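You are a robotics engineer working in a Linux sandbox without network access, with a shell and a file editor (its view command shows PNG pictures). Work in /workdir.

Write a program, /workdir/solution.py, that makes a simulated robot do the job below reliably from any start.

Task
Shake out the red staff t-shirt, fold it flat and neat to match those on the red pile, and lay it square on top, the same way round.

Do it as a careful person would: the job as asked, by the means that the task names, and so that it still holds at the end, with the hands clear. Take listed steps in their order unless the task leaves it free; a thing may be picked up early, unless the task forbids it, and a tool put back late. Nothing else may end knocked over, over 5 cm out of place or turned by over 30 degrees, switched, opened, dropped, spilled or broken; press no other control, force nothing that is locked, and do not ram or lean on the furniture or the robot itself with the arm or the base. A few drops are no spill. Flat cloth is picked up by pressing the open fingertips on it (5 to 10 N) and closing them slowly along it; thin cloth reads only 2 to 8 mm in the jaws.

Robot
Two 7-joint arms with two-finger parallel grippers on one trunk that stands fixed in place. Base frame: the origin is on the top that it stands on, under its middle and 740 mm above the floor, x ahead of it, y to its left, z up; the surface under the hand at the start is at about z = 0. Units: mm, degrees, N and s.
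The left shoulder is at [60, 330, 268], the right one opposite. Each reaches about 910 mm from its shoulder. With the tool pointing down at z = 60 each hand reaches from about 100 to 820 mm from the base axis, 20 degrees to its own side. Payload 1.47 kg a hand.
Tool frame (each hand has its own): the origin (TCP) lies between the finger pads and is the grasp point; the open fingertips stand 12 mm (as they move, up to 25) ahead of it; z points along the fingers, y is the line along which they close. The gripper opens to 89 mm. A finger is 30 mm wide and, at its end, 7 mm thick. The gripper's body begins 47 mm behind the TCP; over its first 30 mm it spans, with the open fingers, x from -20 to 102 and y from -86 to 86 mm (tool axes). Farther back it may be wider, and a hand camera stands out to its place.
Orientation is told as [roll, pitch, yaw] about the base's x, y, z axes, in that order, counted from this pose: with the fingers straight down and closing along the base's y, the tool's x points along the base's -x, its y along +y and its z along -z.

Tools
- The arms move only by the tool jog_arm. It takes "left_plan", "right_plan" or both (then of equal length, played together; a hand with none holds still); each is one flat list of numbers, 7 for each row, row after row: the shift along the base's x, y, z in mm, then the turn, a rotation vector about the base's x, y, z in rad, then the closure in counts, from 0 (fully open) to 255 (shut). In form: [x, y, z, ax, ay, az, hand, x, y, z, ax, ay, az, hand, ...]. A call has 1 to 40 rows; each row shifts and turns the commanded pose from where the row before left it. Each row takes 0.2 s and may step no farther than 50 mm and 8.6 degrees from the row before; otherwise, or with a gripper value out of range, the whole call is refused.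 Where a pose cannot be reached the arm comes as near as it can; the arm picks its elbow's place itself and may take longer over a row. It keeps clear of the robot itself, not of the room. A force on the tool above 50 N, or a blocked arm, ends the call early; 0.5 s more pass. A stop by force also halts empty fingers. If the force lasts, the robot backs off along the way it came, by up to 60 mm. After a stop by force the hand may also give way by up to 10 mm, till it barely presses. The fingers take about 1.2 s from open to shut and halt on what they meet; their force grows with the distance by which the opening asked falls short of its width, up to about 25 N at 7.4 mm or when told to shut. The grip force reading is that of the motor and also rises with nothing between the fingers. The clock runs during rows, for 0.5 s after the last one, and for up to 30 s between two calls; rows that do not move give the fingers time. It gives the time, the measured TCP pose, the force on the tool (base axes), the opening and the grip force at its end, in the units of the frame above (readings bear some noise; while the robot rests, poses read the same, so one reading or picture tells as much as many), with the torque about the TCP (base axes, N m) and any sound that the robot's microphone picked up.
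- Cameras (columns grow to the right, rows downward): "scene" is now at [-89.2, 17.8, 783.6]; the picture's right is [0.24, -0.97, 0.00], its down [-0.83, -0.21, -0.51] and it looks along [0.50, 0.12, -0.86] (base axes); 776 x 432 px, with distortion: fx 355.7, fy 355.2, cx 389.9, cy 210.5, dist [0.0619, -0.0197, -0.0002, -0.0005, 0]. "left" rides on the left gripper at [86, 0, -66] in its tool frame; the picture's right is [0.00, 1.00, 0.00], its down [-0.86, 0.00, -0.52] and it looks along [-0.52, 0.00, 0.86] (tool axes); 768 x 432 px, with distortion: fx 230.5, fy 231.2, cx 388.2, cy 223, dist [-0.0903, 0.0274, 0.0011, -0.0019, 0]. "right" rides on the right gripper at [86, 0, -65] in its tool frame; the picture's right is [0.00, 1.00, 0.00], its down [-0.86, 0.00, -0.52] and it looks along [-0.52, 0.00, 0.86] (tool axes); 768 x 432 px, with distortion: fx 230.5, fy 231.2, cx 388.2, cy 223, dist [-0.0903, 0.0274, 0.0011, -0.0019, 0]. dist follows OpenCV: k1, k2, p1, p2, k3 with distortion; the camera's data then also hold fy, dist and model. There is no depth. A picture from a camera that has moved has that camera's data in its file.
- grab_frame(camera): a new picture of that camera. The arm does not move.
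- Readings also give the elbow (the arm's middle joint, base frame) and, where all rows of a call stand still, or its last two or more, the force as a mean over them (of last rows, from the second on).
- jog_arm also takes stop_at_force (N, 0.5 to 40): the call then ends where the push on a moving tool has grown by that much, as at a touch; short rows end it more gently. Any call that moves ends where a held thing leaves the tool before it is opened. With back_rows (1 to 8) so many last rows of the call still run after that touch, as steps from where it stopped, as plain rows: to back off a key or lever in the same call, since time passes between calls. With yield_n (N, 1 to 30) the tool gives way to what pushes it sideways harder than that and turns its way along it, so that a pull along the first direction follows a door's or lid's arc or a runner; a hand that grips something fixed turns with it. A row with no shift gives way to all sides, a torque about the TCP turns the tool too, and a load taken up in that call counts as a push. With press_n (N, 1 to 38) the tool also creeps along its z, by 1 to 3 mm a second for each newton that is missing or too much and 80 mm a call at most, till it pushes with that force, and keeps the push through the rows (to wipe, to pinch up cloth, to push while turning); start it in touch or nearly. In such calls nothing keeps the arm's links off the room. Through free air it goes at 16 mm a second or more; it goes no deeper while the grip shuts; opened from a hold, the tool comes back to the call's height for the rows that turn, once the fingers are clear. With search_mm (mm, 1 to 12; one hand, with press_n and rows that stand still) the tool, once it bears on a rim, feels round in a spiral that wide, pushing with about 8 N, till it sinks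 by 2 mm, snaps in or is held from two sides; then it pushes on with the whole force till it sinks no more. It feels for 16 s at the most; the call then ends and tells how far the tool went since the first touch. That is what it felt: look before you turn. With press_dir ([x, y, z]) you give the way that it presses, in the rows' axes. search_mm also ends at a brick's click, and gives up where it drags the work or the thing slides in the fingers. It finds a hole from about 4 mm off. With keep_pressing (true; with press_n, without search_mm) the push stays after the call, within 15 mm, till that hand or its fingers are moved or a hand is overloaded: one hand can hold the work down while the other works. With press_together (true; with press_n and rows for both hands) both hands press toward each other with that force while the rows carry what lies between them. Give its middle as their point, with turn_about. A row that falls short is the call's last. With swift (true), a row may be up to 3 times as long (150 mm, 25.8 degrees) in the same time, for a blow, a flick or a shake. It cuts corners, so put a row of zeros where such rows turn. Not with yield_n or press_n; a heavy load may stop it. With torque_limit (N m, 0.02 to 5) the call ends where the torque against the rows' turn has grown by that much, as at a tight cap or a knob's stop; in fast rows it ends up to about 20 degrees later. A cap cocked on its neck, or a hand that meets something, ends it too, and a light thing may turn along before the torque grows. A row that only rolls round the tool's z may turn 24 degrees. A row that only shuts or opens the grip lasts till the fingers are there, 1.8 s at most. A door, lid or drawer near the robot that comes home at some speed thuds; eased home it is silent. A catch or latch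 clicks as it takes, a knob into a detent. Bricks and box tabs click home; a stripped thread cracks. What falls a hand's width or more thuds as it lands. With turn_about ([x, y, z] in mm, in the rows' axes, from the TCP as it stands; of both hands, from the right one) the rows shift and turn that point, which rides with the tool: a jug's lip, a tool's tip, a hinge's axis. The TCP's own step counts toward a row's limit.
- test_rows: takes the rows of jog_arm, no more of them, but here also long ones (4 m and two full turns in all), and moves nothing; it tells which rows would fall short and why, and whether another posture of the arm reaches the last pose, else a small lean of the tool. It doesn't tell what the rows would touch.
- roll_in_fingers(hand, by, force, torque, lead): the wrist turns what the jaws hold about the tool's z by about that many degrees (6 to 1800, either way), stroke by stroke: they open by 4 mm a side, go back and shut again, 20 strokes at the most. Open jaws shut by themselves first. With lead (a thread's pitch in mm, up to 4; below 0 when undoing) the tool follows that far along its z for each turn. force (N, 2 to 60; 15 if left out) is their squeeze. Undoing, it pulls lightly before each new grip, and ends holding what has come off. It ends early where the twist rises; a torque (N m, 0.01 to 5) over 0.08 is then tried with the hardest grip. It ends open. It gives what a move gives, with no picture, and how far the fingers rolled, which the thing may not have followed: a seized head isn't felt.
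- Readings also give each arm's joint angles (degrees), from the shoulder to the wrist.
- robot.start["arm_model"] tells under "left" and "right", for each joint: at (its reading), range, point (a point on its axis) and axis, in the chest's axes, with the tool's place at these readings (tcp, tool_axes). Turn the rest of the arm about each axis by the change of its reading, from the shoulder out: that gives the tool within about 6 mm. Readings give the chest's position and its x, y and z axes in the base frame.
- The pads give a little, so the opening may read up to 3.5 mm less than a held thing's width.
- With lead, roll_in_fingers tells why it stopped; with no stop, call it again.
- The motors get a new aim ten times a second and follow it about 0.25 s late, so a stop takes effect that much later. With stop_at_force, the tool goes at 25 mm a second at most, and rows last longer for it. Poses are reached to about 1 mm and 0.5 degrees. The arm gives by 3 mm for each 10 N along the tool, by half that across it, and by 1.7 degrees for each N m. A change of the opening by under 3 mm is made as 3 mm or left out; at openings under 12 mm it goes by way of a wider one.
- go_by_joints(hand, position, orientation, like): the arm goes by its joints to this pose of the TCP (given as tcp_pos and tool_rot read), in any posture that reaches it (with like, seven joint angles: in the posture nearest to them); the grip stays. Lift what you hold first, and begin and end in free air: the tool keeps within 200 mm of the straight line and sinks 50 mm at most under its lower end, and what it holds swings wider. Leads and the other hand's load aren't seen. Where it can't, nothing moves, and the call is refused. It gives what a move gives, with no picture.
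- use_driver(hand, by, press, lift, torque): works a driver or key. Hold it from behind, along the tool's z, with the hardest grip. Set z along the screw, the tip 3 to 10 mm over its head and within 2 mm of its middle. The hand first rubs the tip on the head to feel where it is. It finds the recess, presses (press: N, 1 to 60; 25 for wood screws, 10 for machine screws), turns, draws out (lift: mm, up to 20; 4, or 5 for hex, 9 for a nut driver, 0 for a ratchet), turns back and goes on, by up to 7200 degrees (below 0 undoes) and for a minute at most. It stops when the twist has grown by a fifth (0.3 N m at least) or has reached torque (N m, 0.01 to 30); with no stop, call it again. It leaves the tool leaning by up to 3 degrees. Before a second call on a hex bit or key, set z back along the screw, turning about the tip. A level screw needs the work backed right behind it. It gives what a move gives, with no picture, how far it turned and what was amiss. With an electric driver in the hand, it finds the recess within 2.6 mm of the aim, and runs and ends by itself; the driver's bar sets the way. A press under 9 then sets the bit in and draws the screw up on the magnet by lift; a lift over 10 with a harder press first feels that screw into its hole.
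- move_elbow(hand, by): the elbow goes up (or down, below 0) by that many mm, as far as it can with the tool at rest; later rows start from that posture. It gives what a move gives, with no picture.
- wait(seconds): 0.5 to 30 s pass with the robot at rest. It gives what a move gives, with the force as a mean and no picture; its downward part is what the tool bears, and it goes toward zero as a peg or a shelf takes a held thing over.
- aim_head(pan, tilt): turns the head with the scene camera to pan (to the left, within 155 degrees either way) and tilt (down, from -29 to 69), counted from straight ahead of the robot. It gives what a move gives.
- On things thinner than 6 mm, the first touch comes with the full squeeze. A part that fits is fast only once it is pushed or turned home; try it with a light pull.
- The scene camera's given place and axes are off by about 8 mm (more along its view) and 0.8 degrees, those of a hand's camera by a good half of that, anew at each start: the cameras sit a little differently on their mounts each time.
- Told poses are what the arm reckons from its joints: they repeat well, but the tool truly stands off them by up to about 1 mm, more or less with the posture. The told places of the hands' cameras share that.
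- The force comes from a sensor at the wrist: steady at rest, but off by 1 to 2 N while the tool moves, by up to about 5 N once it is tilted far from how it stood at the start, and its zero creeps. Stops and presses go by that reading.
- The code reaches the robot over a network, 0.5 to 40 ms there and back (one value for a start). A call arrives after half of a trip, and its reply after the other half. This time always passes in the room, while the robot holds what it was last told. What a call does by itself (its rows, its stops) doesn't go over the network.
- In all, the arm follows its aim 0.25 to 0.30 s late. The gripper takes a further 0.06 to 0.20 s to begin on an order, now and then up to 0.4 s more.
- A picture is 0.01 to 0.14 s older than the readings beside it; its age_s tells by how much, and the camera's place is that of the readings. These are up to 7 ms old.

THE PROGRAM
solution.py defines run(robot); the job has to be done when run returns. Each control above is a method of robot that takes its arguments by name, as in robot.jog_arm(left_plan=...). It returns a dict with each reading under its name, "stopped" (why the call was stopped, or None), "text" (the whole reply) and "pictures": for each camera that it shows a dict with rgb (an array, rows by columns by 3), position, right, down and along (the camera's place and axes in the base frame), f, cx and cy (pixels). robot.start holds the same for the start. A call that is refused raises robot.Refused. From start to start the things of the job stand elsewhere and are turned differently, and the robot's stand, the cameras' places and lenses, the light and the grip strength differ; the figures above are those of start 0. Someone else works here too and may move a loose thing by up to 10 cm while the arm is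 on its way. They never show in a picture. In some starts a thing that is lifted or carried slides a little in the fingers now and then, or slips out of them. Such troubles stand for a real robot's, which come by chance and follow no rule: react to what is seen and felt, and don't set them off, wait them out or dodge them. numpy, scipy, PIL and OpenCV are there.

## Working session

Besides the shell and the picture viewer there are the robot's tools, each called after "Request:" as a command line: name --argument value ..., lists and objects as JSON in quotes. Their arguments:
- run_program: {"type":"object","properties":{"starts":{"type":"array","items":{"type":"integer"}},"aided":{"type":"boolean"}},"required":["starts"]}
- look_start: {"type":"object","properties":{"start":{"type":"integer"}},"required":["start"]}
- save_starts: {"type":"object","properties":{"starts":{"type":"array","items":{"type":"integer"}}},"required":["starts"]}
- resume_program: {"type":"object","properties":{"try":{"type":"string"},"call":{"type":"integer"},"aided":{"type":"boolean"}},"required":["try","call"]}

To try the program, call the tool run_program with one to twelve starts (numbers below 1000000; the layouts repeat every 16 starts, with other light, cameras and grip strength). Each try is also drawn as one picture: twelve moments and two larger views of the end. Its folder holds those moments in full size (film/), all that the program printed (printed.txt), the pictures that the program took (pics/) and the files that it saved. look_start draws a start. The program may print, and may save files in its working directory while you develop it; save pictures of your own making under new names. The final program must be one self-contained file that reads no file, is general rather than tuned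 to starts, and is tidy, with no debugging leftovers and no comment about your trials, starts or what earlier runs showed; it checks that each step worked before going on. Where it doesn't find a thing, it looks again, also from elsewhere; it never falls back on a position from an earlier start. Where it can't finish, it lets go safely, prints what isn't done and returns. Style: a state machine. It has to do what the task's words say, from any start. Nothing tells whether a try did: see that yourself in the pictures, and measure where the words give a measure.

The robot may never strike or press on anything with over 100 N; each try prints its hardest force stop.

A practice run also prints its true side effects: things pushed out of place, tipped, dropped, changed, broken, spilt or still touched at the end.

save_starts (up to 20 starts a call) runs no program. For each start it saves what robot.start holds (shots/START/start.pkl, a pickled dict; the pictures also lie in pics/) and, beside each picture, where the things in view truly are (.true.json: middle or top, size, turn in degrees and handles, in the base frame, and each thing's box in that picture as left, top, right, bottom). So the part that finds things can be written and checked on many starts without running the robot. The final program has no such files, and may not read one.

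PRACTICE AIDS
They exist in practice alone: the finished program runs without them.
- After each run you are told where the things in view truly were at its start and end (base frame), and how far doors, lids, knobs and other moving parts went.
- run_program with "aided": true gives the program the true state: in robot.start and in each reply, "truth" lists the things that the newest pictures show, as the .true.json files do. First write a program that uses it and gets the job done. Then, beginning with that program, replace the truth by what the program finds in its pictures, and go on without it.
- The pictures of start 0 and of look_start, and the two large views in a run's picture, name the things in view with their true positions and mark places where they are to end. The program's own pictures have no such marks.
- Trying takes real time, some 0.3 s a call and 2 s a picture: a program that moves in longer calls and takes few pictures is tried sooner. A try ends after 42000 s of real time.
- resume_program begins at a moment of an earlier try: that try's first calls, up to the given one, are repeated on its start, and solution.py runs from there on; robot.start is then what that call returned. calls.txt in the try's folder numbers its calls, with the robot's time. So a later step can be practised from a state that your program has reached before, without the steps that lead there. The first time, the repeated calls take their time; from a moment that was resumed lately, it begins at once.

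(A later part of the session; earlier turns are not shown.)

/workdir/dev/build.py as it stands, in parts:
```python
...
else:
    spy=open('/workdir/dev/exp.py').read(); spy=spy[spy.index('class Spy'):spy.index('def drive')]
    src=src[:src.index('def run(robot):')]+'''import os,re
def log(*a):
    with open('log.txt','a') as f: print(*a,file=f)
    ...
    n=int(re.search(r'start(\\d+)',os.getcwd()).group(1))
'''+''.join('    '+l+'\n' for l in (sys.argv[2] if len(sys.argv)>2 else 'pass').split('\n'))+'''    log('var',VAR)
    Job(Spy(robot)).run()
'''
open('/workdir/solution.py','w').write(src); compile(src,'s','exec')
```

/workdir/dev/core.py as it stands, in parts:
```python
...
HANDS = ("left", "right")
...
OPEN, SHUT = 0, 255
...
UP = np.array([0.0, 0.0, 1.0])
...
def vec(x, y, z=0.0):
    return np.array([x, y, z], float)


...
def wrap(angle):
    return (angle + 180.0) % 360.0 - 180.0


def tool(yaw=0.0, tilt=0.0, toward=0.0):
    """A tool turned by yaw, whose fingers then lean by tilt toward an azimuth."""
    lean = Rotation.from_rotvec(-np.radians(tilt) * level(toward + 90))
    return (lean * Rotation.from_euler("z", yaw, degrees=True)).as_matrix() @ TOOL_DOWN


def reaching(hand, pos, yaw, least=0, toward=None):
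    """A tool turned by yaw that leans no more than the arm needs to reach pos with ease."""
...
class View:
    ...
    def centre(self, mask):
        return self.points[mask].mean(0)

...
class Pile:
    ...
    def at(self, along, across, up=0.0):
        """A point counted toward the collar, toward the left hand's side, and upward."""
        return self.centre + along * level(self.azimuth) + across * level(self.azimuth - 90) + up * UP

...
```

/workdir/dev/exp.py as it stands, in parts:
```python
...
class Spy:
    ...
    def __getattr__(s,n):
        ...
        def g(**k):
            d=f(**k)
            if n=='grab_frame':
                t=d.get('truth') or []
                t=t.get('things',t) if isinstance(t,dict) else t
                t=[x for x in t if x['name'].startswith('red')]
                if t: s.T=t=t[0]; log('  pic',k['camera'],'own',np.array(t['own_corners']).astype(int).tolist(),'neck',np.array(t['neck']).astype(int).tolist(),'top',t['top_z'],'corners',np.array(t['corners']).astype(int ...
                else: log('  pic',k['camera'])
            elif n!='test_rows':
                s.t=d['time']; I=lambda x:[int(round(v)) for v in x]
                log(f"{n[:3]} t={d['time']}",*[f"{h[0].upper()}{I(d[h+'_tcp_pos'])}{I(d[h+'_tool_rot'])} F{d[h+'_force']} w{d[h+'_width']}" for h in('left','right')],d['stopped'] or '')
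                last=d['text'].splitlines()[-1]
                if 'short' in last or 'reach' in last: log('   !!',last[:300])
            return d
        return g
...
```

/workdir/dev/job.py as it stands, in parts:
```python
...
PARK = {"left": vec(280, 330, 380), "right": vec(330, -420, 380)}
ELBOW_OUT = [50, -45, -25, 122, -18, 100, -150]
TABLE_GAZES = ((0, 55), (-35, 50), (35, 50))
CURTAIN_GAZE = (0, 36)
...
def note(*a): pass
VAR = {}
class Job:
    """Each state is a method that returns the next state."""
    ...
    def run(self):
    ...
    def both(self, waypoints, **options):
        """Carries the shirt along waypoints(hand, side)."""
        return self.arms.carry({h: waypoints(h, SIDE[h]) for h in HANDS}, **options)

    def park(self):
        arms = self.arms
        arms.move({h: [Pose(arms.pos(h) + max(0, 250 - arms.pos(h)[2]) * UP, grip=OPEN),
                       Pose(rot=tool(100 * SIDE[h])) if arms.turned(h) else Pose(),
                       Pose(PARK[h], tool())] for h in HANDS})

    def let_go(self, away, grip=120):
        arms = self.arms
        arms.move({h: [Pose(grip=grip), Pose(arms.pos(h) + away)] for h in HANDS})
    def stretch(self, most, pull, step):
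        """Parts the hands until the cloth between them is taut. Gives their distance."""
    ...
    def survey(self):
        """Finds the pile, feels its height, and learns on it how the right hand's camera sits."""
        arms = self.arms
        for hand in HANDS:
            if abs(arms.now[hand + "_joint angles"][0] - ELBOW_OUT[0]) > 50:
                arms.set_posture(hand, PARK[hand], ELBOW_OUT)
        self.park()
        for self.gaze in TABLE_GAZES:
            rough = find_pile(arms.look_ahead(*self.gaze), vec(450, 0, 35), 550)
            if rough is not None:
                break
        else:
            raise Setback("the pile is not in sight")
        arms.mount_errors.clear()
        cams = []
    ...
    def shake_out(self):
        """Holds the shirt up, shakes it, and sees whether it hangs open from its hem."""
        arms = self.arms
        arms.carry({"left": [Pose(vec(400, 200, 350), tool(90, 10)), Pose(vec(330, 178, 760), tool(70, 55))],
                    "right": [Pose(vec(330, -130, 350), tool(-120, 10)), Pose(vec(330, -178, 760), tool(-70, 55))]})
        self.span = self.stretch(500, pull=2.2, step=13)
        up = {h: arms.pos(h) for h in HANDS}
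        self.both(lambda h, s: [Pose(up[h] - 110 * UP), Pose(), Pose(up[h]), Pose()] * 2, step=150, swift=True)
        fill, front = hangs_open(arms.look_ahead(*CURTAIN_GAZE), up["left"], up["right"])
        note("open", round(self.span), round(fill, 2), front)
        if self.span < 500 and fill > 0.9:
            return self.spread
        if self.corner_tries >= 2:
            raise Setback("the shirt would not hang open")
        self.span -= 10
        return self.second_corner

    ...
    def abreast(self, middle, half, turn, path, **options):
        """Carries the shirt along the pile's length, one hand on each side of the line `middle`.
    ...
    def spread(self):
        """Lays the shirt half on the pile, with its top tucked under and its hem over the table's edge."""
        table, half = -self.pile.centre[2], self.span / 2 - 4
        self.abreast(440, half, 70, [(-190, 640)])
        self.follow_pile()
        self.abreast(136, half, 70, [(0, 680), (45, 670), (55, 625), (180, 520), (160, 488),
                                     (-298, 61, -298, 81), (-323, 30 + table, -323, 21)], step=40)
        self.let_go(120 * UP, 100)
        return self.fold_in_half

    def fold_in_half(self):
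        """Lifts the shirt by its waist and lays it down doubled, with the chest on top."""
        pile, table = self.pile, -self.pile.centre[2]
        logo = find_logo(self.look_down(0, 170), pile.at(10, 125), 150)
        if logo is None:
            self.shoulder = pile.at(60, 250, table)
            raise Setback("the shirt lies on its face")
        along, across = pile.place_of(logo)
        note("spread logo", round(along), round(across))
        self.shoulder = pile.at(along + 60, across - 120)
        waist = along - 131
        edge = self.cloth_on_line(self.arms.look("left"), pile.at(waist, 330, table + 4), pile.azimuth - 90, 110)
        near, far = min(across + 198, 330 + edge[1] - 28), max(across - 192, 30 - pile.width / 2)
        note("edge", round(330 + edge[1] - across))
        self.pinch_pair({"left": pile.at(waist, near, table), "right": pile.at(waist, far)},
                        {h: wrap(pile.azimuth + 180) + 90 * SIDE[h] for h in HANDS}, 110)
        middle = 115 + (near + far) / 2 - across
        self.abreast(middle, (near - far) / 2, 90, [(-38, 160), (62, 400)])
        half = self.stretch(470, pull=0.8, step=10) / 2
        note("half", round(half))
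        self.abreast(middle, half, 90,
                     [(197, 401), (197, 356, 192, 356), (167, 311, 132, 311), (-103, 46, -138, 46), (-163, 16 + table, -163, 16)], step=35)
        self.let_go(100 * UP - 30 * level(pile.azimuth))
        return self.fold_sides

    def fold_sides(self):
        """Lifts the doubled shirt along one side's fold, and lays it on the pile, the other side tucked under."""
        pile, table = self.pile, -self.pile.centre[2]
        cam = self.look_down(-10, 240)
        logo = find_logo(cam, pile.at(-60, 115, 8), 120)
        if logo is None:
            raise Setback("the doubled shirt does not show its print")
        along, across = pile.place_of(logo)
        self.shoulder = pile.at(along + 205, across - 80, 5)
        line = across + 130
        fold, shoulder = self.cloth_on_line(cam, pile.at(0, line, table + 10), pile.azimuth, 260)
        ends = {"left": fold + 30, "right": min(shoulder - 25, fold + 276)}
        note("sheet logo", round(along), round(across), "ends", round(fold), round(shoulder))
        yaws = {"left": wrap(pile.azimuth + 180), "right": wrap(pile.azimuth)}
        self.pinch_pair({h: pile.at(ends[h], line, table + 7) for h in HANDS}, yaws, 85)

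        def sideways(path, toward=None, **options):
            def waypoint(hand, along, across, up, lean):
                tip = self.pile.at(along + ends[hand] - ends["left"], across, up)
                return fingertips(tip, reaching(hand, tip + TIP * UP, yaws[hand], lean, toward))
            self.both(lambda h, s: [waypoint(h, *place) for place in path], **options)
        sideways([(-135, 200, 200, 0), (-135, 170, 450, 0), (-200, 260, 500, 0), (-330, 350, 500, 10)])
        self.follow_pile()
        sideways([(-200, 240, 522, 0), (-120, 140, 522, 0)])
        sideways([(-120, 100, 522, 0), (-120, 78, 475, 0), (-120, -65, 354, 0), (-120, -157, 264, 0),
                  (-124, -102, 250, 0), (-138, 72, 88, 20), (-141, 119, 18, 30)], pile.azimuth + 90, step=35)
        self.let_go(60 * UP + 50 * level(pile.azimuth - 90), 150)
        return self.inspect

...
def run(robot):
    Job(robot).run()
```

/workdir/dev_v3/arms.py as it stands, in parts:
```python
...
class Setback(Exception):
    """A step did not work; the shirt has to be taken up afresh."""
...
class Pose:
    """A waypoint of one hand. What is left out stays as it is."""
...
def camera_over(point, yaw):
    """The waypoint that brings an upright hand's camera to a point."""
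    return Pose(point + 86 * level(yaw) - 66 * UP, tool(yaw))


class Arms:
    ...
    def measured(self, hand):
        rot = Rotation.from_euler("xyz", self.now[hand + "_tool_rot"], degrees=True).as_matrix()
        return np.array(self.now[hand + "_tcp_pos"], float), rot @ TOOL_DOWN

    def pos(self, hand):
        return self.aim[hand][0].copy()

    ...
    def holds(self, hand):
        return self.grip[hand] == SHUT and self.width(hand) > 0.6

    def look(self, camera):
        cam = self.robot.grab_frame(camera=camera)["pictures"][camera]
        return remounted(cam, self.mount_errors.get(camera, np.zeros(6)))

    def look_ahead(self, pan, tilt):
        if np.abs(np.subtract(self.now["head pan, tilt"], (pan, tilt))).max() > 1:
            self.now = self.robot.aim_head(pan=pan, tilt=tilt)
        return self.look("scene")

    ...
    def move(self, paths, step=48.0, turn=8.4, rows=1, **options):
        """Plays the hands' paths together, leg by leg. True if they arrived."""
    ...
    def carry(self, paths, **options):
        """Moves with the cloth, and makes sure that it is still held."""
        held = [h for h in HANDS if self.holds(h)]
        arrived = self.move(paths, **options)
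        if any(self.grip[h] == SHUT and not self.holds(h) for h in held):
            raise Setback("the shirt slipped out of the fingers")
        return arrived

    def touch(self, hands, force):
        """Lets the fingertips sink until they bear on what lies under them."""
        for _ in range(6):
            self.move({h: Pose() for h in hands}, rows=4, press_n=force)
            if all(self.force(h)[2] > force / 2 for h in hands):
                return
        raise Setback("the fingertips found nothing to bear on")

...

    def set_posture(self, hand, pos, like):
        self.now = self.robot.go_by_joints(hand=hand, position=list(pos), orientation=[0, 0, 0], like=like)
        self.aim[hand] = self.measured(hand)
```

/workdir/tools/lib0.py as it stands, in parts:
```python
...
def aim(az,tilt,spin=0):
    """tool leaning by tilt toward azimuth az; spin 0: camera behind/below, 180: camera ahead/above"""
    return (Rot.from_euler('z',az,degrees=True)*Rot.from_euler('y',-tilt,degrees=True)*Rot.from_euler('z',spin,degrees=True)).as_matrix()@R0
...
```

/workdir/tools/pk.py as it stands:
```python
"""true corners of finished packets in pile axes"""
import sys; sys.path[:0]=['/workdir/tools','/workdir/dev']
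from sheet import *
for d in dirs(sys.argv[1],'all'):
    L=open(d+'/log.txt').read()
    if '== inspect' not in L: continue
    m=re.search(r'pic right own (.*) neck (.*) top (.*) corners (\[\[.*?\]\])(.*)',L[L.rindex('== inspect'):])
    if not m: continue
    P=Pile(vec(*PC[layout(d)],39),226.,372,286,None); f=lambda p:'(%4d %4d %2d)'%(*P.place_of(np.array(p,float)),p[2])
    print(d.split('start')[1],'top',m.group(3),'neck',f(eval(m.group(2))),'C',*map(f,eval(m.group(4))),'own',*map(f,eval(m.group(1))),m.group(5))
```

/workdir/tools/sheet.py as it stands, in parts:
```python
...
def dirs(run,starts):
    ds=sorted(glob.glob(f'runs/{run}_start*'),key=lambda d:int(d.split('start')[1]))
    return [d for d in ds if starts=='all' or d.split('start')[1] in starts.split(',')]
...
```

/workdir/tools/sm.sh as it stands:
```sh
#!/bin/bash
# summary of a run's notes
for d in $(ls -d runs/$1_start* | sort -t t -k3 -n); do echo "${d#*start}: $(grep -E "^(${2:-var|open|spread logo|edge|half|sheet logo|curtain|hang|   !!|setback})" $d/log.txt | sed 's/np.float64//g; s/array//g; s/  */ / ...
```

Request:
run_program --starts '[172,166,163]' --aided true

```text
start 172: the program ran to its end; ended at 67 s after 34 calls; force stops 0; side effects: none; picture: runs/027_start172/film.png
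truly, at the start (base frame, mm): red staff t-shirt middle [375.0, 44.0, 46.0], its own corners (two of the hem, then the upper outer ends) [[430.0, -48.0, 2.0], [415.0, -14.0, 1.0], [477.0, 21.0, 30.0], [469.0, 9.0, 4.0]], the middle of its top edge [341.0, 95.0, 80.0], 12% lying open; folded staff t-shirt middle [574.0, -229.0, 29.0], turned 136.0 degrees; folded staff t-shirt middle [573.0, -236.0, 9.0], turned 134.0 degrees; laundry basket middle [322.0, -499.0, 45.0], turned 135.0 degrees
truly, at the end (base frame, mm): red staff t-shirt middle [375.0, 44.0, 46.0], its own corners (two of the hem, then the upper outer ends) [[430.0, -48.0, 2.0], [415.0, -14.0, 1.0], [477.0, 21.0, 30.0], [469.0, 9.0, 4.0]], the middle of its top edge [341.0, 95.0, 80.0], 12% lying open; tea board middle [0.0, 523.0, 11.0], turned 135.0 degrees
start [97, -30, -64, 117, -28, 78, -138] [52, -19, -14, 113, -4, 86, -141]
park [64, -63, -38, 120, -36, 112, -151] [42, -54, -20, 129, -17, 103, -154]
 cal [132, -25, -106, 90, -24, 84, -110]
 cal [153, -29, -128, 82, -23, 80, -22]
 cal [158, -27, -132, 83, -20, 78, 70]
 cal [144, -45, -112, 88, -42, 76, -57]
park [74, -69, -38, 119, -40, 118, -143]
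hover [112, 15, -74, 98, 17, 82, -145]
reset [49, -54, -36, 122, -29, 104, -162]
hover [67, 5, -22, 98, 6, 81, -136]
spot 28 [72, 5, -14, 121, 2, 54, -151]
   [310.  74. 400.] True [69, 2, -11, 87, 0, 92, -150]
   [300.  40. 500.] True [66, 3, -10, 67, 1, 109, -43]
   [290.  40. 800.] True [69, -21, -1, 76, -26, 59, -33]
   [225.  85. 600.] True [73, -28, 4, 104, -25, 62, -19]
   [225.  85. 560.] True [73, -28, 4, 107, -23, 62, -19]
   [ 473. -190.  335.] True [73, -25, -47, 117, -15, 71, -69]
   [ 400. -220.  480.] True [93, -30, -47, 89, -23, 111, -138]
reset [49, -53, -36, 122, -29, 104, -162]
hover [67, 6, -22, 98, 6, 81, -136]
spot 0 [72, 5, -15, 121, 2, 54, -123]
   [310.  74. 400.] True [70, 2, -12, 87, 1, 92, -122]
   [300.  40. 500.] True [67, 3, -10, 67, 1, 110, -15]
   [290.  40. 800.] True [70, -21, -1, 76, -27, 59, -4]
   [225.  85. 600.] True [73, -28, 4, 104, -26, 62, 10]
   [225.  85. 560.] True [74, -28, 3, 107, -23, 62, 9]
   [ 473. -190.  335.] True [74, -25, -47, 118, -16, 71, -40]
   [ 400. -220.  480.] True [102, -35, -49, 88, -28, 114, -134]

start 166: the program ran to its end; ended at 69 s after 34 calls; force stops 0; side effects: none; picture: runs/027_start166/film.png
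truly, at the start (base frame, mm): red staff t-shirt middle [303.0, 53.0, 47.0], its own corners (two of the hem, then the upper outer ends) [[366.0, -34.0, 2.0], [347.0, -2.0, 1.0], [406.0, 39.0, 30.0], [399.0, 26.0, 4.0]], the middle of its top edge [264.0, 101.0, 81.0], 12% lying open; folded staff t-shirt middle [538.0, -194.0, 29.0], turned 136.0 degrees; folded staff t-shirt middle [537.0, -201.0, 9.0], turned 134.0 degrees; laundry basket middle [286.0, -463.0, 45.0], turned 135.0 degrees
truly, at the end (base frame, mm): red staff t-shirt middle [303.0, 53.0, 47.0], its own corners (two of the hem, then the upper outer ends) [[366.0, -34.0, 2.0], [347.0, -2.0, 1.0], [406.0, 39.0, 30.0], [399.0, 26.0, 4.0]], the middle of its top edge [264.0, 101.0, 81.0], 12% lying open; tea board middle [-35.0, 559.0, 11.0], turned 135.0 degrees
start [66, -26, -39, 127, -16, 74, -146] [64, -31, -25, 121, -13, 87, -138]
park [48, -53, -35, 122, -28, 104, -162] [53, -58, -24, 129, -21, 106, -146]
 cal [58, 1, -38, 102, 0, 77, -116]
 cal [60, 14, -44, 96, 10, 73, -34]
 cal [71, 18, -55, 95, 16, 74, 56]
 cal [50, 19, -34, 103, 12, 62, -80]
park [52, -55, -36, 122, -30, 105, -159]
hover [71, -2, -13, 106, 4, 78, -123]
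reset [57, -58, -37, 121, -32, 108, -156]
hover [77, -2, -20, 107, 4, 78, -124]
spot 33 [80, 1, -14, 126, 0, 53, -147]
   [244.  83. 400.] True [77, -4, -11, 93, -1, 91, -146]
   [300.  40. 500.] True [68, 3, -12, 67, 1, 110, -44]
   [290.  40. 800.] True [72, -21, -2, 77, -27, 59, -32]
   [225.  85. 600.] True [75, -28, 4, 104, -27, 62, -18]
   [225.  85. 560.] True [75, -28, 2, 107, -24, 63, -19]
   [ 473. -190.  335.] True [75, -25, -48, 118, -16, 71, -68]
   [ 400. -220.  480.] True [94, -31, -47, 90, -24, 111, -138]
reset [49, -54, -36, 122, -29, 104, -162]
hover [67, -1, -10, 106, 4, 78, -123]
spot 0 [70, 1, -4, 126, 0, 54, -114]
   [244.  83. 400.] True [67, -3, -1, 92, 0, 91, -114]
   [300.  40. 500.] True [59, 4, -3, 66, 1, 110, -10]
   [290.  40. 800.] True [60, -21, 4, 76, -20, 58, -3]
   [225.  85. 600.] True [61, -28, 12, 104, -19, 60, 9]
   [225.  85. 560.] True [62, -28, 11, 107, -16, 61, 9]
   [ 473. -190.  335.] True [61, -20, -38, 117, -9, 70, -41]
   [ 400. -220.  480.] True [85, -27, -44, 90, -20, 109, -142]

start 163: the program ran to its end; ended at 66 s after 34 calls; force stops 0; side effects: none; picture: runs/027_start163/film.png
truly, at the start (base frame, mm): red staff t-shirt middle [275.0, 6.0, 46.0], its own corners (two of the hem, then the upper outer ends) [[284.0, -100.0, 2.0], [285.0, -64.0, 1.0], [356.0, -60.0, 30.0], [343.0, -67.0, 4.0]], the middle of its top edge [268.0, 68.0, 80.0], 12% lying open; folded staff t-shirt middle [467.0, -265.0, 29.0], turned 136.0 degrees; folded staff t-shirt middle [467.0, -272.0, 9.0], turned 134.0 degrees
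truly, at the end (base frame, mm): red staff t-shirt middle [275.0, 6.0, 46.0], its own corners (two of the hem, then the upper outer ends) [[284.0, -100.0, 2.0], [285.0, -64.0, 1.0], [356.0, -60.0, 30.0], [343.0, -67.0, 4.0]], the middle of its top edge [268.0, 68.0, 80.0], 12% lying open
start [64, -32, -37, 126, -19, 81, -145] [36, -9, 4, 114, 1, 75, -140]
park [50, -54, -36, 121, -29, 104, -161] [31, -52, -16, 130, -12, 101, -161]
 cal [54, -20, -34, 120, -12, 77, -111]
 cal [42, -7, -26, 117, -3, 70, -29]
 cal [36, -7, -16, 117, -2, 69, 64]
 cal [35, -1, -22, 124, 0, 57, -77]
park [44, -51, -34, 122, -26, 102, -165]
hover [60, -12, -2, 117, 4, 77, -124]
reset [49, -53, -35, 122, -29, 104, -162]
hover [65, -12, -7, 117, 3, 77, -122]
spot 1 [67, -4, -2, 131, 0, 52, -116]
   [238.  62. 400.] True [65, -8, 0, 98, 0, 90, -116]
   [300.  40. 500.] True [57, 3, 0, 68, 0, 110, -43]
   [290.  40. 800.] True [65, -21, 2, 77, -24, 58, -34]
   [225.  85. 600.] True [66, -28, 9, 104, -22, 60, -21]
   [225.  85. 560.] True [66, -28, 8, 108, -19, 61, -22]
   [ 473. -190.  335.] True [66, -22, -42, 118, -12, 70, -71]
   [ 400. -220.  480.] True [84, -26, -44, 90, -19, 109, -143]
reset [66, -64, -38, 120, -37, 113, -149]
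hover [89, -13, -29, 117, -2, 78, -118]
spot 0 [90, -3, -24, 130, -1, 53, -114]
   [238.  62. 400.] True [93, -8, -24, 97, -3, 91, -112]
   [300.  40. 500.] True [81, 3, -26, 67, 2, 110, -43]
   [290.  40. 800.] True [90, -22, -12, 75, -38, 63, -26]
   [225.  85. 600.] True [89, -28, -6, 103, -34, 65, -12]
   [225.  85. 560.] True [92, -28, -8, 106, -33, 66, -12]
   [ 473. -190.  335.] True [92, -36, -58, 116, -29, 76, -56]
   [ 400. -220.  480.] True [111, -41, -49, 88, -34, 118, -127]
```

```bash
cd /workdir && python - <<'EOF'
def edit(p,pairs):
    s=open(p).read()
    for a,b in pairs:
        assert s.count(a)==1,(a,s.count(a)); s=s.replace(a,b)
    open(p,'w').write(s)
edit('dev/arms.py',[('''        """Moves with the cloth, and makes sure that it is still held."""
        held = [h for h in HANDS if self.holds(h)]
        arrived = self.move(paths, **options)
        if any(self.grip[h] == SHUT and not self.holds(h) for h in held):
            raise Setback("the shirt slipped out of the fingers")
        return arrived
''','''        """Moves, and makes sure that the hands have arrived and still hold what they held."""
        held = [h for h in HANDS if self.holds(h)]
        arrived = self.move(paths, **options)
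        if any(self.grip[h] == SHUT and not self.holds(h) for h in held):
            raise Setback("the shirt slipped out of the fingers")
        if not arrived:
            note("   !! not arrived")
            if VAR.get("strict", True):
                raise Setback("a hand did not get where it was sent")
'''),
('''    def set_posture(self, hand, pos, like):
        self.now = self.robot.go_by_joints(hand=hand, position=list(pos), orientation=[0, 0, 0], like=like)
        self.aim[hand] = self.measured(hand)
''','''    def set_posture(self, hand, pos, like):
        """Brings an upright hand to pos by the joints, unless the arm already stands about so."""
        if np.abs(np.subtract(self.now[hand + "_joint angles"], like)).max() > 10:
            self.now = self.robot.go_by_joints(hand=hand, position=[float(x) for x in pos], orientation=[0, 0, 0], like=like)
            self.aim[hand] = self.measured(hand)
''')])
edit('dev/job.py',[('ELBOW_OUT = [50, -45, -25, 122, -18, 100, -150]','ELBOW_OUT = {"left": [42, -54, -20, 129, -17, 103, -154], "right": [49, -54, -36, 122, -29, 104, -162]}'),
('''        arms = self.arms
        arms.move({h: [Pose(arms.pos(h) + max(0, 250''','''        """Takes the open hands out of the way, with the elbows turned outward."""
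        arms = self.arms
        arms.move({h: [Pose(arms.pos(h) + max(0, 250'''),
('''                       Pose(PARK[h], tool())] for h in HANDS})
''','''                       Pose(PARK[h], tool())] for h in HANDS})
        for hand in HANDS:
            arms.set_posture(hand, PARK[hand], ELBOW_OUT[hand])
'''),
('''        for hand in HANDS:
            if abs(arms.now[hand + "_joint angles"][0] - ELBOW_OUT[0]) > 50:
                arms.set_posture(hand, PARK[hand], ELBOW_OUT)
''',''),
('        return self.arms.carry({h: waypoints','        self.arms.carry({h: waypoints'),
('''        self.span = self.stretch(500, pull=2.2, step=13)
''','''        self.hem_test()
        self.span = self.stretch(500, pull=VAR.get("hem", 2.2), step=10)
'''),
('self.abreast(440, half, 70, [','self.abreast(440, half, VAR.get("yaw", 70), ['),
('self.abreast(136, half, 70, [','self.abreast(136, half, VAR.get("yaw", 70), ['),
('self.stretch(470, pull=0.8, step=10) / 2','self.stretch(470, pull=1.2, step=8) / 2'),
('waist = along - 131','waist = along - 125'),
('line = across + 130','line = across + 136'),
('''pile.at(ends[h], line, table + 7)''','''pile.at(ends[h], line + (5 if h == "right" else 0), table + 7)'''),
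('''(-120, 100, 522, 0), (-120, 78, 475, 0), (-120, -65, 354, 0), (-120, -157, 264, 0),
                  (-124, -102, 250, 0), (-138, 72, 88, 20), (-141, 119, 18, 30)]''','''(-120, 100, 522, 0), (-120, 78, 478, 0), (-120, -65, 360, 0), (-120, -157, 274, 0),
                  (-124, -102, 258, 0), (-138, 75, 92, 20), (-141, 122, 18, 30)]'''),
])
edit('dev/exp.py',[('''                last=d['text'].splitlines()[-1]
                if 'short' in last or 'reach' in last: log('   !!',last[:300])
''','''                log('    q',*[I(d[h+'_joint angles']) for h in('left','right')])
                for l in d['text'].splitlines():
                    if 'short' in l or 'reach' in l: log('   !!',l[:300])
''')])
edit('dev/build.py',[("""'''+''.join('    '+l+'\\n' for l in (sys.argv[2] if len(sys.argv)>2 else 'pass').split('\\n'))+'''    log('var',VAR)
    Job(Spy(robot)).run()
'''""","""    job=setup(n); log('var',VAR)
    job(Spy(robot)).run()
'''+(open(sys.argv[2]).read() if len(sys.argv)>2 else 'def setup(n): return Job\\n')""")])
EOF
cat > dev/e1.py <<'EOF'
class E(Job):
    def hem_test(s):
        a=s.arms
        def cfg(yaw,tilt,pull,flick=False):
            s.both(lambda h,k:Pose(vec(330,k*max(178,abs(a.pos(h)[1])-14),760),tool(k*yaw,tilt)))
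            if pull is None: return
            span=s.stretch(500,pull,10); up={h:a.pos(h) for h in HANDS}
            d=vec(110,0,0) if flick else -110*UP
            s.both(lambda h,k:[Pose(up[h]+d),Pose(),Pose(up[h]),Pose()]*2,step=150,swift=True)
            if flick: s.both(lambda h,k:Pose(),rows=8)
            a.look_ahead(*CURTAIN_GAZE); log('cfg',yaw,tilt,pull,flick,round(span))
        for c in ((70,55,2.2),(70,55,4.5),(40,55,3.5),(100,55,3.5),(55,75,3.5),(55,55,3.5,True)): cfg(*c)
        cfg(VAR['yaw'],55,None)
    def inspect(s):
        try: Job.inspect(s)
        except Setback as e: log('setback',e)
        log('== pat'); a=s.arms; P=s.pile
        def profile():
            a.move({'left':[Pose(P.at(-80,330,150),tool(36,50,-44),150),Pose(P.at(-80,300,30))]}); a.look('left')
        profile()
        for al,ac in ((-150,-110),(-50,-110),(60,-110),(-150,0),(-150,105)):
            p=P.at(al,ac,0); R=reaching('right',p+100*UP,-90)
            a.move({'right':[Pose(p+110*UP,R,SHUT),Pose(p+60*UP)]}); a.touch(['right'],5)
            z=a.pos('right')[2]-25-P.centre[2]
            a.move({'right':Pose(p+110*UP)}); a.look('right'); log('pat',al,ac,round(z))
        a.look('left')
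        a.move({'left':Pose(P.at(-150,400,250)),'right':camera_over(P.at(0,110,360),wrap(P.azimuth+90))}); a.move({'right':Pose(grip=OPEN)}); a.look('right')
def setup(n):
    VAR.update(most=0,strict=False,yaw=[70,45][n%2],hem=3.5); return E
EOF
python dev/build.py dev dev/e1.py
```

```text
(no output)
```

Request:
run_program --starts '[160,161,162,163,166,167,169,170,172,173,174,175]' --aided true

```text
start 160: the program ran to its end; ended at 272 s after 170 calls; force stops 0; side effects: none; picture: runs/028_start160/film.png
truly, at the start (base frame, mm): red staff t-shirt middle [350.0, 86.0, 46.0], its own corners (two of the hem, then the upper outer ends) [[355.0, -21.0, 2.0], [357.0, 16.0, 1.0], [428.0, 18.0, 30.0], [416.0, 12.0, 4.0]], the middle of its top edge [344.0, 148.0, 80.0], 12% lying open; folded staff t-shirt middle [538.0, -194.0, 29.0], turned 136.0 degrees; folded staff t-shirt middle [537.0, -201.0, 9.0], turned 134.0 degrees; laundry basket middle [286.0, -463.0, 45.0], turned 135.0 degrees
truly, at the end (base frame, mm): red staff t-shirt middle [542.0, -185.0, 51.0], its own corners (two of the hem, then the upper outer ends) [[454.0, -292.0, 41.0], [396.0, -229.0, 41.0], [522.0, -251.0, 51.0], [462.0, -185.0, 40.0]], the middle of its top edge [421.0, -319.0, 41.0], 29% lying open; folded staff t-shirt middle [538.0, -194.0, 29.0], turned 136.0 degrees; folded staff t-shirt middle [537.0, -201.0, 9.0], turned 134.0 degrees
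The shirt lies folded on the pile.

start 161: the program ran to its end; ended at 270 s after 173 calls; force stops 0; side effects: none; picture: runs/028_start161/film.png
truly, at the start (base frame, mm): red staff t-shirt middle [433.0, 37.0, 46.0], its own corners (two of the hem, then the upper outer ends) [[473.0, -62.0, 2.0], [463.0, -27.0, 1.0], [530.0, -2.0, 30.0], [519.0, -12.0, 4.0]], the middle of its top edge [406.0, 93.0, 79.0], 12% lying open; folded staff t-shirt middle [574.0, -229.0, 29.0], turned 136.0 degrees; folded staff t-shirt middle [573.0, -236.0, 9.0], turned 134.0 degrees; laundry basket middle [322.0, -499.0, 45.0], turned 135.0 degrees
truly, at the end (base frame, mm): red staff t-shirt middle [579.0, -212.0, 53.0], its own corners (two of the hem, then the upper outer ends) [[517.0, -317.0, 41.0], [462.0, -249.0, 53.0], [524.0, -226.0, 50.0], [527.0, -228.0, 40.0]], the middle of its top edge [443.0, -330.0, 41.0], 30% lying open; folded staff t-shirt middle [574.0, -229.0, 29.0], turned 136.0 degrees; folded staff t-shirt middle [573.0, -236.0, 9.0], turned 134.0 degrees
The shirt lies folded on the pile.

start 162: the program ran to its end; ended at 275 s after 182 calls; force stops 0; side effects: none; picture: runs/028_start162/film.png
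truly, at the start (base frame, mm): red staff t-shirt middle [337.0, 5.0, 46.0], its own corners (two of the hem, then the upper outer ends) [[350.0, -101.0, 2.0], [349.0, -64.0, 1.0], [420.0, -58.0, 30.0], [408.0, -65.0, 4.0]], the middle of its top edge [327.0, 66.0, 80.0], 12% lying open; folded staff t-shirt middle [538.0, -265.0, 29.0], turned 136.0 degrees; folded staff t-shirt middle [537.0, -272.0, 9.0], turned 134.0 degrees; laundry basket middle [286.0, -534.0, 45.0], turned 135.0 degrees
truly, at the end (base frame, mm): red staff t-shirt middle [554.0, -246.0, 51.0], its own corners (two of the hem, then the upper outer ends) [[479.0, -358.0, 41.0], [433.0, -281.0, 50.0], [519.0, -312.0, 61.0], [479.0, -239.0, 40.0]], the middle of its top edge [430.0, -375.0, 41.0], 29% lying open; folded staff t-shirt middle [538.0, -265.0, 29.0], turned 136.0 degrees; folded staff t-shirt middle [537.0, -272.0, 9.0], turned 134.0 degrees
The shirt lies folded on the pile.

start 163: the program ran to its end; ended at 275 s after 177 calls; force stops 0; side effects: none; picture: runs/028_start163/film.png
truly, at the start (base frame, mm): red staff t-shirt middle [275.0, 6.0, 46.0], its own corners (two of the hem, then the upper outer ends) [[284.0, -100.0, 2.0], [285.0, -64.0, 1.0], [356.0, -60.0, 30.0], [343.0, -67.0, 4.0]], the middle of its top edge [268.0, 68.0, 80.0], 12% lying open; folded staff t-shirt middle [467.0, -265.0, 29.0], turned 136.0 degrees; folded staff t-shirt middle [467.0, -272.0, 9.0], turned 134.0 degrees
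truly, at the end (base frame, mm): red staff t-shirt middle [474.0, -250.0, 50.0], its own corners (two of the hem, then the upper outer ends) [[388.0, -344.0, 41.0], [324.0, -289.0, 42.0], [427.0, -301.0, 44.0], [407.0, -233.0, 40.0]], the middle of its top edge [339.0, -378.0, 41.0], 29% lying open; folded staff t-shirt middle [468.0, -265.0, 29.0], turned 136.0 degrees; folded staff t-shirt middle [467.0, -272.0, 9.0], turned 134.0 degrees
The shirt lies folded on the pile.

start 166: the program ran to its end; ended at 272 s after 178 calls; force stops 0; side effects: none; picture: runs/028_start166/film.png
truly, at the start (base frame, mm): red staff t-shirt middle [303.0, 53.0, 47.0], its own corners (two of the hem, then the upper outer ends) [[366.0, -34.0, 2.0], [347.0, -2.0, 1.0], [406.0, 39.0, 30.0], [399.0, 26.0, 4.0]], the middle of its top edge [264.0, 101.0, 81.0], 12% lying open; folded staff t-shirt middle [538.0, -194.0, 29.0], turned 136.0 degrees; folded staff t-shirt middle [537.0, -201.0, 9.0], turned 134.0 degrees; laundry basket middle [286.0, -463.0, 45.0], turned 135.0 degrees
truly, at the end (base frame, mm): red staff t-shirt middle [545.0, -178.0, 52.0], its own corners (two of the hem, then the upper outer ends) [[471.0, -274.0, 41.0], [412.0, -248.0, 41.0], [513.0, -249.0, 51.0], [476.0, -187.0, 40.0]], the middle of its top edge [416.0, -308.0, 41.0], 28% lying open; folded staff t-shirt middle [538.0, -194.0, 29.0], turned 136.0 degrees; folded staff t-shirt middle [537.0, -201.0, 9.0], turned 134.0 degrees
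The shirt lies folded on the pile.

start 167: the program ran to its end; ended at 264 s after 183 calls; force stops 0; side effects: none; picture: runs/028_start167/film.png
truly, at the start (base frame, mm): red staff t-shirt middle [309.0, 57.0, 46.0], its own corners (two of the hem, then the upper outer ends) [[347.0, -43.0, 2.0], [337.0, -8.0, 1.0], [405.0, 16.0, 30.0], [395.0, 6.0, 4.0]], the middle of its top edge [285.0, 114.0, 80.0], 12% lying open; folded staff t-shirt middle [538.0, -194.0, 29.0], turned 136.0 degrees; folded staff t-shirt middle [537.0, -201.0, 9.0], turned 134.0 degrees; laundry basket middle [286.0, -463.0, 45.0], turned 135.0 degrees
truly, at the end (base frame, mm): red staff t-shirt middle [547.0, -178.0, 51.0], its own corners (two of the hem, then the upper outer ends) [[475.0, -275.0, 41.0], [385.0, -206.0, 52.0], [546.0, -237.0, 50.0], [478.0, -194.0, 41.0]], the middle of its top edge [406.0, -275.0, 41.0], 29% lying open; folded staff t-shirt middle [538.0, -194.0, 29.0], turned 136.0 degrees; folded staff t-shirt middle [537.0, -201.0, 9.0], turned 134.0 degrees
The shirt lies folded on the pile.

start 169: the program ran to its end; ended at 273 s after 182 calls; force stops 0; side effects: none; picture: runs/028_start169/film.png
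truly, at the start (base frame, mm): red staff t-shirt middle [287.0, 7.0, 46.0], its own corners (two of the hem, then the upper outer ends) [[311.0, -97.0, 2.0], [307.0, -61.0, 1.0], [377.0, -46.0, 30.0], [365.0, -55.0, 4.0]], the middle of its top edge [270.0, 67.0, 80.0], 12% lying open; folded staff t-shirt middle [467.0, -265.0, 29.0], turned 136.0 degrees; folded staff t-shirt middle [467.0, -272.0, 9.0], turned 134.0 degrees
truly, at the end (base frame, mm): red staff t-shirt middle [474.0, -247.0, 52.0], its own corners (two of the hem, then the upper outer ends) [[398.0, -337.0, 41.0], [338.0, -295.0, 56.0], [435.0, -298.0, 47.0], [384.0, -241.0, 40.0]], the middle of its top edge [349.0, -380.0, 41.0], 28% lying open; folded staff t-shirt middle [468.0, -265.0, 29.0], turned 136.0 degrees; folded staff t-shirt middle [467.0, -272.0, 9.0], turned 134.0 degrees
The shirt lies folded on the pile.

start 170: the program ran to its end; ended at 275 s after 176 calls; force stops 0; side effects: none; picture: runs/028_start170/film.png
truly, at the start (base frame, mm): red staff t-shirt middle [352.0, 38.0, 46.0], its own corners (two of the hem, then the upper outer ends) [[388.0, -63.0, 2.0], [379.0, -27.0, 1.0], [447.0, -5.0, 30.0], [436.0, -14.0, 4.0]], the middle of its top edge [328.0, 96.0, 79.0], 12% lying open; folded staff t-shirt middle [503.0, -229.0, 29.0], turned 136.0 degrees; folded staff t-shirt middle [502.0, -236.0, 9.0], turned 134.0 degrees; laundry basket middle [251.0, -499.0, 45.0], turned 135.0 degrees
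truly, at the end (base frame, mm): red staff t-shirt middle [508.0, -206.0, 53.0], its own corners (two of the hem, then the upper outer ends) [[407.0, -240.0, 41.0], [345.0, -251.0, 42.0], [421.0, -219.0, 57.0], [445.0, -277.0, 49.0]], the middle of its top edge [370.0, -335.0, 41.0], 29% lying open; folded staff t-shirt middle [503.0, -229.0, 29.0], turned 136.0 degrees; folded staff t-shirt middle [502.0, -236.0, 9.0], turned 134.0 degrees
The shirt lies folded on the pile.

start 172: the program ran to its end; ended at 263 s after 178 calls; force stops 0; side effects: none; picture: runs/028_start172/film.png
truly, at the start (base frame, mm): red staff t-shirt middle [375.0, 44.0, 46.0], its own corners (two of the hem, then the upper outer ends) [[430.0, -48.0, 2.0], [415.0, -14.0, 1.0], [477.0, 21.0, 30.0], [469.0, 9.0, 4.0]], the middle of its top edge [341.0, 95.0, 80.0], 12% lying open; folded staff t-shirt middle [574.0, -229.0, 29.0], turned 136.0 degrees; folded staff t-shirt middle [573.0, -236.0, 9.0], turned 134.0 degrees; laundry basket middle [322.0, -499.0, 45.0], turned 135.0 degrees
truly, at the end (base frame, mm): red staff t-shirt middle [584.0, -212.0, 52.0], its own corners (two of the hem, then the upper outer ends) [[497.0, -274.0, 41.0], [417.0, -265.0, 41.0], [572.0, -283.0, 53.0], [504.0, -249.0, 40.0]], the middle of its top edge [451.0, -339.0, 41.0], 28% lying open; folded staff t-shirt middle [574.0, -229.0, 29.0], turned 136.0 degrees; folded staff t-shirt middle [573.0, -236.0, 9.0], turned 134.0 degrees
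The shirt lies folded on the pile.

start 173: the program ran to its end; ended at 106 s after 53 calls; force stops 0; side effects: none; picture: runs/028_start173/film.png
truly, at the start (base frame, mm): red staff t-shirt middle [283.0, 5.0, 46.0], its own corners (two of the hem, then the upper outer ends) [[307.0, -100.0, 2.0], [303.0, -64.0, 1.0], [373.0, -49.0, 30.0], [361.0, -58.0, 4.0]], the middle of its top edge [266.0, 64.0, 80.0], 12% lying open; folded staff t-shirt middle [467.0, -265.0, 29.0], turned 136.0 degrees; folded staff t-shirt middle [467.0, -272.0, 9.0], turned 134.0 degrees; laundry basket middle [216.0, -534.0, 45.0], turned 135.0 degrees
truly, at the end (base frame, mm): red staff t-shirt middle [241.0, -95.0, 43.0], its own corners (two of the hem, then the upper outer ends) [[263.0, -29.0, 5.0], [297.0, -38.0, 37.0], [329.0, -138.0, 1.0], [143.0, -30.0, 2.0]], the middle of its top edge [290.0, -126.0, 1.0], 13% lying open; laundry basket middle [216.0, -534.0, 45.0], turned 135.0 degrees; folded staff t-shirt middle [468.0, -265.0, 29.0], turned 136.0 degrees; folded staff t-shirt middle [467.0, -272.0, 9.0], turned 134.0 degrees
shake_out: the shirt slipped out of the fingers
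Not done: the shirt does not lie neatly folded on the pile.

start 174: the program ran to its end; ended at 122 s after 79 calls; force stops 0; side effects: none; picture: runs/028_start174/film.png
truly, at the start (base frame, mm): red staff t-shirt middle [348.0, 88.0, 46.0], its own corners (two of the hem, then the upper outer ends) [[379.0, -15.0, 2.0], [372.0, 21.0, 1.0], [441.0, 41.0, 30.0], [430.0, 32.0, 4.0]], the middle of its top edge [327.0, 146.0, 81.0], 12% lying open; folded staff t-shirt middle [538.0, -194.0, 29.0], turned 136.0 degrees; folded staff t-shirt middle [537.0, -201.0, 9.0], turned 134.0 degrees; laundry basket middle [286.0, -463.0, 45.0], turned 135.0 degrees
truly, at the end (base frame, mm): red staff t-shirt middle [322.0, 74.0, 38.0], its own corners (two of the hem, then the upper outer ends) [[343.0, 12.0, 91.0], [392.0, 8.0, 45.0], [277.0, -5.0, 1.0], [350.0, 13.0, 17.0]], the middle of its top edge [302.0, 36.0, 10.0], 12% lying open; laundry basket middle [286.0, -463.0, 45.0], turned 135.0 degrees
shake_out: the shirt slipped out of the fingers
Not done: the shirt does not lie neatly folded on the pile.

start 175: the program ran to its end; ended at 263 s after 177 calls; force stops 0; side effects: none; picture: runs/028_start175/film.png
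truly, at the start (base frame, mm): red staff t-shirt middle [334.0, 57.0, 46.0], its own corners (two of the hem, then the upper outer ends) [[352.0, -49.0, 2.0], [350.0, -12.0, 1.0], [421.0, -1.0, 30.0], [408.0, -9.0, 4.0]], the middle of its top edge [320.0, 117.0, 80.0], 12% lying open; folded staff t-shirt middle [538.0, -194.0, 29.0], turned 136.0 degrees; folded staff t-shirt middle [537.0, -201.0, 9.0], turned 134.0 degrees
truly, at the end (base frame, mm): red staff t-shirt middle [549.0, -181.0, 52.0], its own corners (two of the hem, then the upper outer ends) [[471.0, -266.0, 41.0], [403.0, -225.0, 43.0], [537.0, -247.0, 61.0], [487.0, -210.0, 40.0]], the middle of its top edge [427.0, -309.0, 41.0], 28% lying open; folded staff t-shirt middle [538.0, -194.0, 29.0], turned 136.0 degrees; folded staff t-shirt middle [537.0, -201.0, 9.0], turned 134.0 degrees
The shirt lies folded on the pile.
```

```bash
cd /workdir; tools/sm.sh 028 "open|spread logo|edge|half|sheet logo|   !!|setback|packet"; python tools/pk.py 028 | sed 's/ own.*//'; for s in 173 174; do echo $s; sed -n '/== shake_out/,/setback/p' runs/028_start$s/log.txt | grep -v "^    q" | cut -c1-140 | tail -7; done; python - <<'EOF'
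import sys; sys.path[:0]=['/workdir/tools','/workdir/dev']
from sheet import *
for d in dirs('028','all'):
    L=open(d+'/log.txt').read()
    r=re.findall(r'pic scene own (.*) neck (.*) top.*\ncfg (.*)',L)
    print(d[-3:],' | '.join('%3d %4d %3d'%(int(c.split()[-1]),eval(n)[1],abs(eval(o)[2][1]-eval(o)[3][1])) for o,n,c in r), ' PAT',re.findall(r'top (\d+).*\npat \S+ \S+ (\S+)',L))
EOF
```

```text
160: open 392 1.0 True;spread logo 53 146;edge 203;half 215;sheet logo -76 115 ends -180 151;packet [2. 5.] 6 5 overhang 7 logo [ 9. -9.];
161: open 408 1.0 True; !! not arrived;spread logo 72 132;edge 181;half 188;sheet logo -69 119 ends -188 152;packet [-3. 5.] 16 13 overhang 12 logo [20. -1.];
162: open 468 1.0 True;spread logo 60 115;edge 225;half 222;sheet logo -72 124 ends -180 145;packet [-13. 0.] 6 6 overhang 16 logo [ 3. -7.];
163: open 428 1.0 True;spread logo 52 139;edge 214;half 209;sheet logo -69 117 ends -182 144;packet [-1. 3.] 10 9 overhang 8 logo [ 8. -0.];
166: open 438 1.0 True;spread logo 49 139;edge 226;half 215;sheet logo -70 116 ends -184 146;packet [-6. 8.] 9 -3 overhang 10 logo [9. 5.];
167: open 468 1.0 True;spread logo 39 116;edge 226;half 226;sheet logo -77 118 ends -186 136;packet [-3. 4.] 6 14 overhang 11 logo [11. 0.];
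169: open 468 1.0 True;spread logo 59 124;edge 234;half 215;sheet logo -66 122 ends -182 148;packet [-5. 5.] 19 -5 overhang 15 logo [13. -5.];
170: open 428 1.0 True;spread logo 43 172;edge 161;half 183;sheet logo -68 117 ends -182 148;packet [ 4. 15.] 23 4 overhang 17 logo [15. -3.];
172: open 448 1.0 True; !! not arrived;spread logo 32 147;edge 223;half 212;sheet logo -63 118 ends -178 156;packet [-5. 9.] 12 -7 overhang 11 logo [ 8. -6.];
173: setback the shirt slipped out of the fingers;
174: setback the shirt slipped out of the fingers; !! left hand out of reach, approached as far as the arm can: row 3 (row 3: the arm is stretched; short by 28.;
175: open 438 1.0 True;spread logo 36 152;edge 218;half 215;sheet logo -73 111 ends -182 144;packet [-8. 6.] 9 0 overhang 13 logo [11. -6.];
160 top 83.0 neck ( 171    0 41) C (-180  132 57) ( 144  151 58) ( 166 -132 56) (-177 -113 56)
161 top 85.0 neck ( 164   24 41) C (-169  133 63) ( 145  143 62) ( 154 -129 55) (-183 -118 64)
162 top 90.0 neck ( 154    1 41) C (-180  135 50) ( 139  138 65) ( 143 -138 47) (-186 -109 84)
163 top 91.0 neck ( 169   14 41) C ( 145  155 59) ( 164 -119 53) (-167 -130 73) (-176  131 59)
166 top 77.0 neck ( 166    9 41) C (-177  132 54) ( 145  153 47) ( 159 -123 56) (-186 -119 59)
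167 top 88.0 neck ( 149   40 41) C (-179  134 52) ( 135  144 61) ( 152 -127 57) (-171 -128 70)
169 top 89.0 neck ( 163    7 41) C (-175  132 60) ( 146  140 56) ( 156 -133 42) (-188 -108 67)
170 top 84.0 neck ( 168   24 41) C (-177  141 51) ( 178  104 37) ( 172 -108 57) (-167 -111 60)
172 top 89.0 neck ( 165   14 41) C (-177  129 52) ( 147  145 60) ( 159 -127 44) (-186 -112 64)
175 top 88.0 neck ( 160    2 41) C (-172  132 57) ( 143  142 66) ( 157 -126 52) (-188 -112 69)
173
== shake_out
jog t=89.7 L[399, 200, 352][-11, 0, 90] F[-0.3, -0.4, -0.6] w6.8 R[328, -132, 349][9, 5, -120] F[0.2, 0.1, -0.2] w0.0 stopped in row 12 (rig
setback the shirt slipped out of the fingers
174
jog t=104.3 L[330, 214, 758][-53, -16, 78] F[-0.5, -0.9, -1.1] w3.2 R[329, -215, 757][54, -16, -78] F[0.4, 1.4, -0.9] w4.8 
jog t=105.0 L[330, 219, 758][-53, -16, 78] F[-0.7, -1.8, -1.0] w3.2 R[329, -220, 757][54, -16, -78] F[0.0, 2.4, -1.5] w4.8 
jog t=105.8 L[330, 223, 758][-53, -16, 78] F[-0.5, -2.8, -1.2] w3.2 R[329, -224, 757][54, -16, -78] F[-0.3, 3.1, -0.9] w4.8 
jog t=106.5 L[329, 227, 758][-54, -16, 78] F[-0.6, -3.6, -1.1] w3.2 R[328, -229, 757][54, -16, -78] F[-0.1, 4.3, -1.0] w4.8 
jog t=107.3 L[329, 232, 758][-53, -16, 78] F[-0.7, -4.5, -1.1] w3.2 R[328, -234, 758][54, -16, -78] F[0.3, 4.2, -0.3] w4.8 
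jog t=108.3 L[330, 240, 759][-53, -16, 78] F[-0.5, 0.4, -0.5] w0.0 R[329, -241, 757][54, -16, -78] F[0.3, 0.1, -1.8] w4.8 stopped in row 1 (
setback the shirt slipped out of the fingers
160 366   -1 387 | 386    8 401 | 368   11 398 | 396    6 417 | 388   20 404 | 390   21 398  PAT [('79', '11'), ('79', '11'), ('79', '18'), ('77', '6'), ('77', '12')]
161 386   30 333 | 428   36 352 | 410   34 358 | 432   30 356 | 414   32 358 | 416   39 354  PAT [('80', '14'), ('80', '12'), ('80', '11'), ('81', '7'), ('80', '14')]
162 436  -24 410 | 468  -19 425 | 450  -25 415 | 472  -25 424 | 464   -9 440 | 466   -7 437  PAT [('78', '13'), ('78', '11'), ('78', '12'), ('78', '6'), ('78', '13')]
163 406    3 369 | 428    2 392 | 410    4 385 | 442    1 403 | 434    2 399 | 436    1 394  PAT [('73', '12'), ('73', '13'), ('73', '13'), ('73', '7'), ('73', '13')]
166 406    3 436 | 448    9 472 | 420   13 463 | 442    0 469 | 434   15 469 | 436   17 460  PAT [('76', '12'), ('77', '13'), ('76', '12'), ('76', '7'), ('76', '13')]
167 446    3 418 | 478    5 433 | 460    0 431 | 482    6 428 | 474    8 436 | 476   11 436  PAT [('77', '13'), ('77', '11'), ('77', '12'), ('77', '6'), ('77', '12')]
169 446  -13 424 | 478  -14 449 | 460  -12 458 | 482  -18 461 | 474  -11 466 | 476   -8 463  PAT [('75', '13'), ('75', '11'), ('75', '11'), ('75', '6'), ('75', '15')]
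170 396   37 335 | 428   41 343 | 410   44 346 | 432   43 361 | 424   51 361 | 426   53 365  PAT [('80', '10'), ('80', '11'), ('80', '9'), ('79', '7'), ('79', '8')]
172 406   22 386 | 448   26 451 | 430   21 446 | 452   21 455 | 444   25 445 | 446   31 449  PAT [('74', '9'), ('74', '11'), ('74', '13'), ('74', '7'), ('74', '13')]
173   PAT []
174 446  -12 424  PAT []
175 426   17 428 | 448   20 443 | 430   21 445 | 452   12 458 | 444   22 450 | 446   25 445  PAT [('76', '13'), ('76', '12'), ('76', '12'), ('76', '6'), ('76', '13')]
```

```bash
cd /workdir && python tools/sheet.py viz/b.png 7 raw 0.62 190,0,600,400 028 162,166,169,170 shake_out:scene:0 shake_out:scene:1 shake_out:scene:2 shake_out:scene:3 shake_out:scene:4 shake_out:scene:5 shake_out:scene:6; python tools/sheet.py viz/c.png 5 60 0.9 230,200,10 028 all inspect:right:0; for s in 160 162 163 167 169; do sed -n '/== inspect/,$p' runs/028_start$s/log.txt | grep -oE "^  pic [a-z]+|top [0-9]+|^pat.*" | tr '\n' ' '; echo; done
```

```text
(992, 1778, 3)
(830, 1805, 3)
  pic right top 83   pic right top 83   pic scene top 83   pic left top 83   pic right top 79 pat -150 -110 11   pic right top 79 pat -50 -110 11   pic right top 79 pat 60 -110 18   pic right top 77 pat -150 0 6   pic right top 77 pat -150 105 12   pic left top 77   pic right top 77 
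  pic right top 90   pic right top 90   pic scene top 90   pic left top 90   pic right top 78 pat -150 -110 13   pic right top 78 pat -50 -110 11   pic right top 78 pat 60 -110 12   pic right top 78 pat -150 0 6   pic right top 78 pat -150 105 13   pic left top 78   pic right top 78 
  pic right top 91   pic right top 91   pic scene top 91   pic left top 91   pic right top 73 pat -150 -110 12   pic right top 73 pat -50 -110 13   pic right top 73 pat 60 -110 13   pic right top 73 pat -150 0 7   pic right top 73 pat -150 105 13   pic left top 73   pic right top 73 
  pic right top 88   pic right top 88   pic scene top 88   pic left top 88   pic right top 77 pat -150 -110 13   pic right top 77 pat -50 -110 11   pic right top 77 pat 60 -110 12   pic right top 77 pat -150 0 6   pic right top 77 pat -150 105 12   pic left top 77   pic right top 77 
  pic right top 89   pic right top 89   pic scene top 89   pic left top 89   pic right top 75 pat -150 -110 13   pic right top 75 pat -50 -110 11   pic right top 75 pat 60 -110 11   pic right top 75 pat -150 0 6   pic right top 75 pat -150 105 15   pic left top 75   pic right top 75 
```

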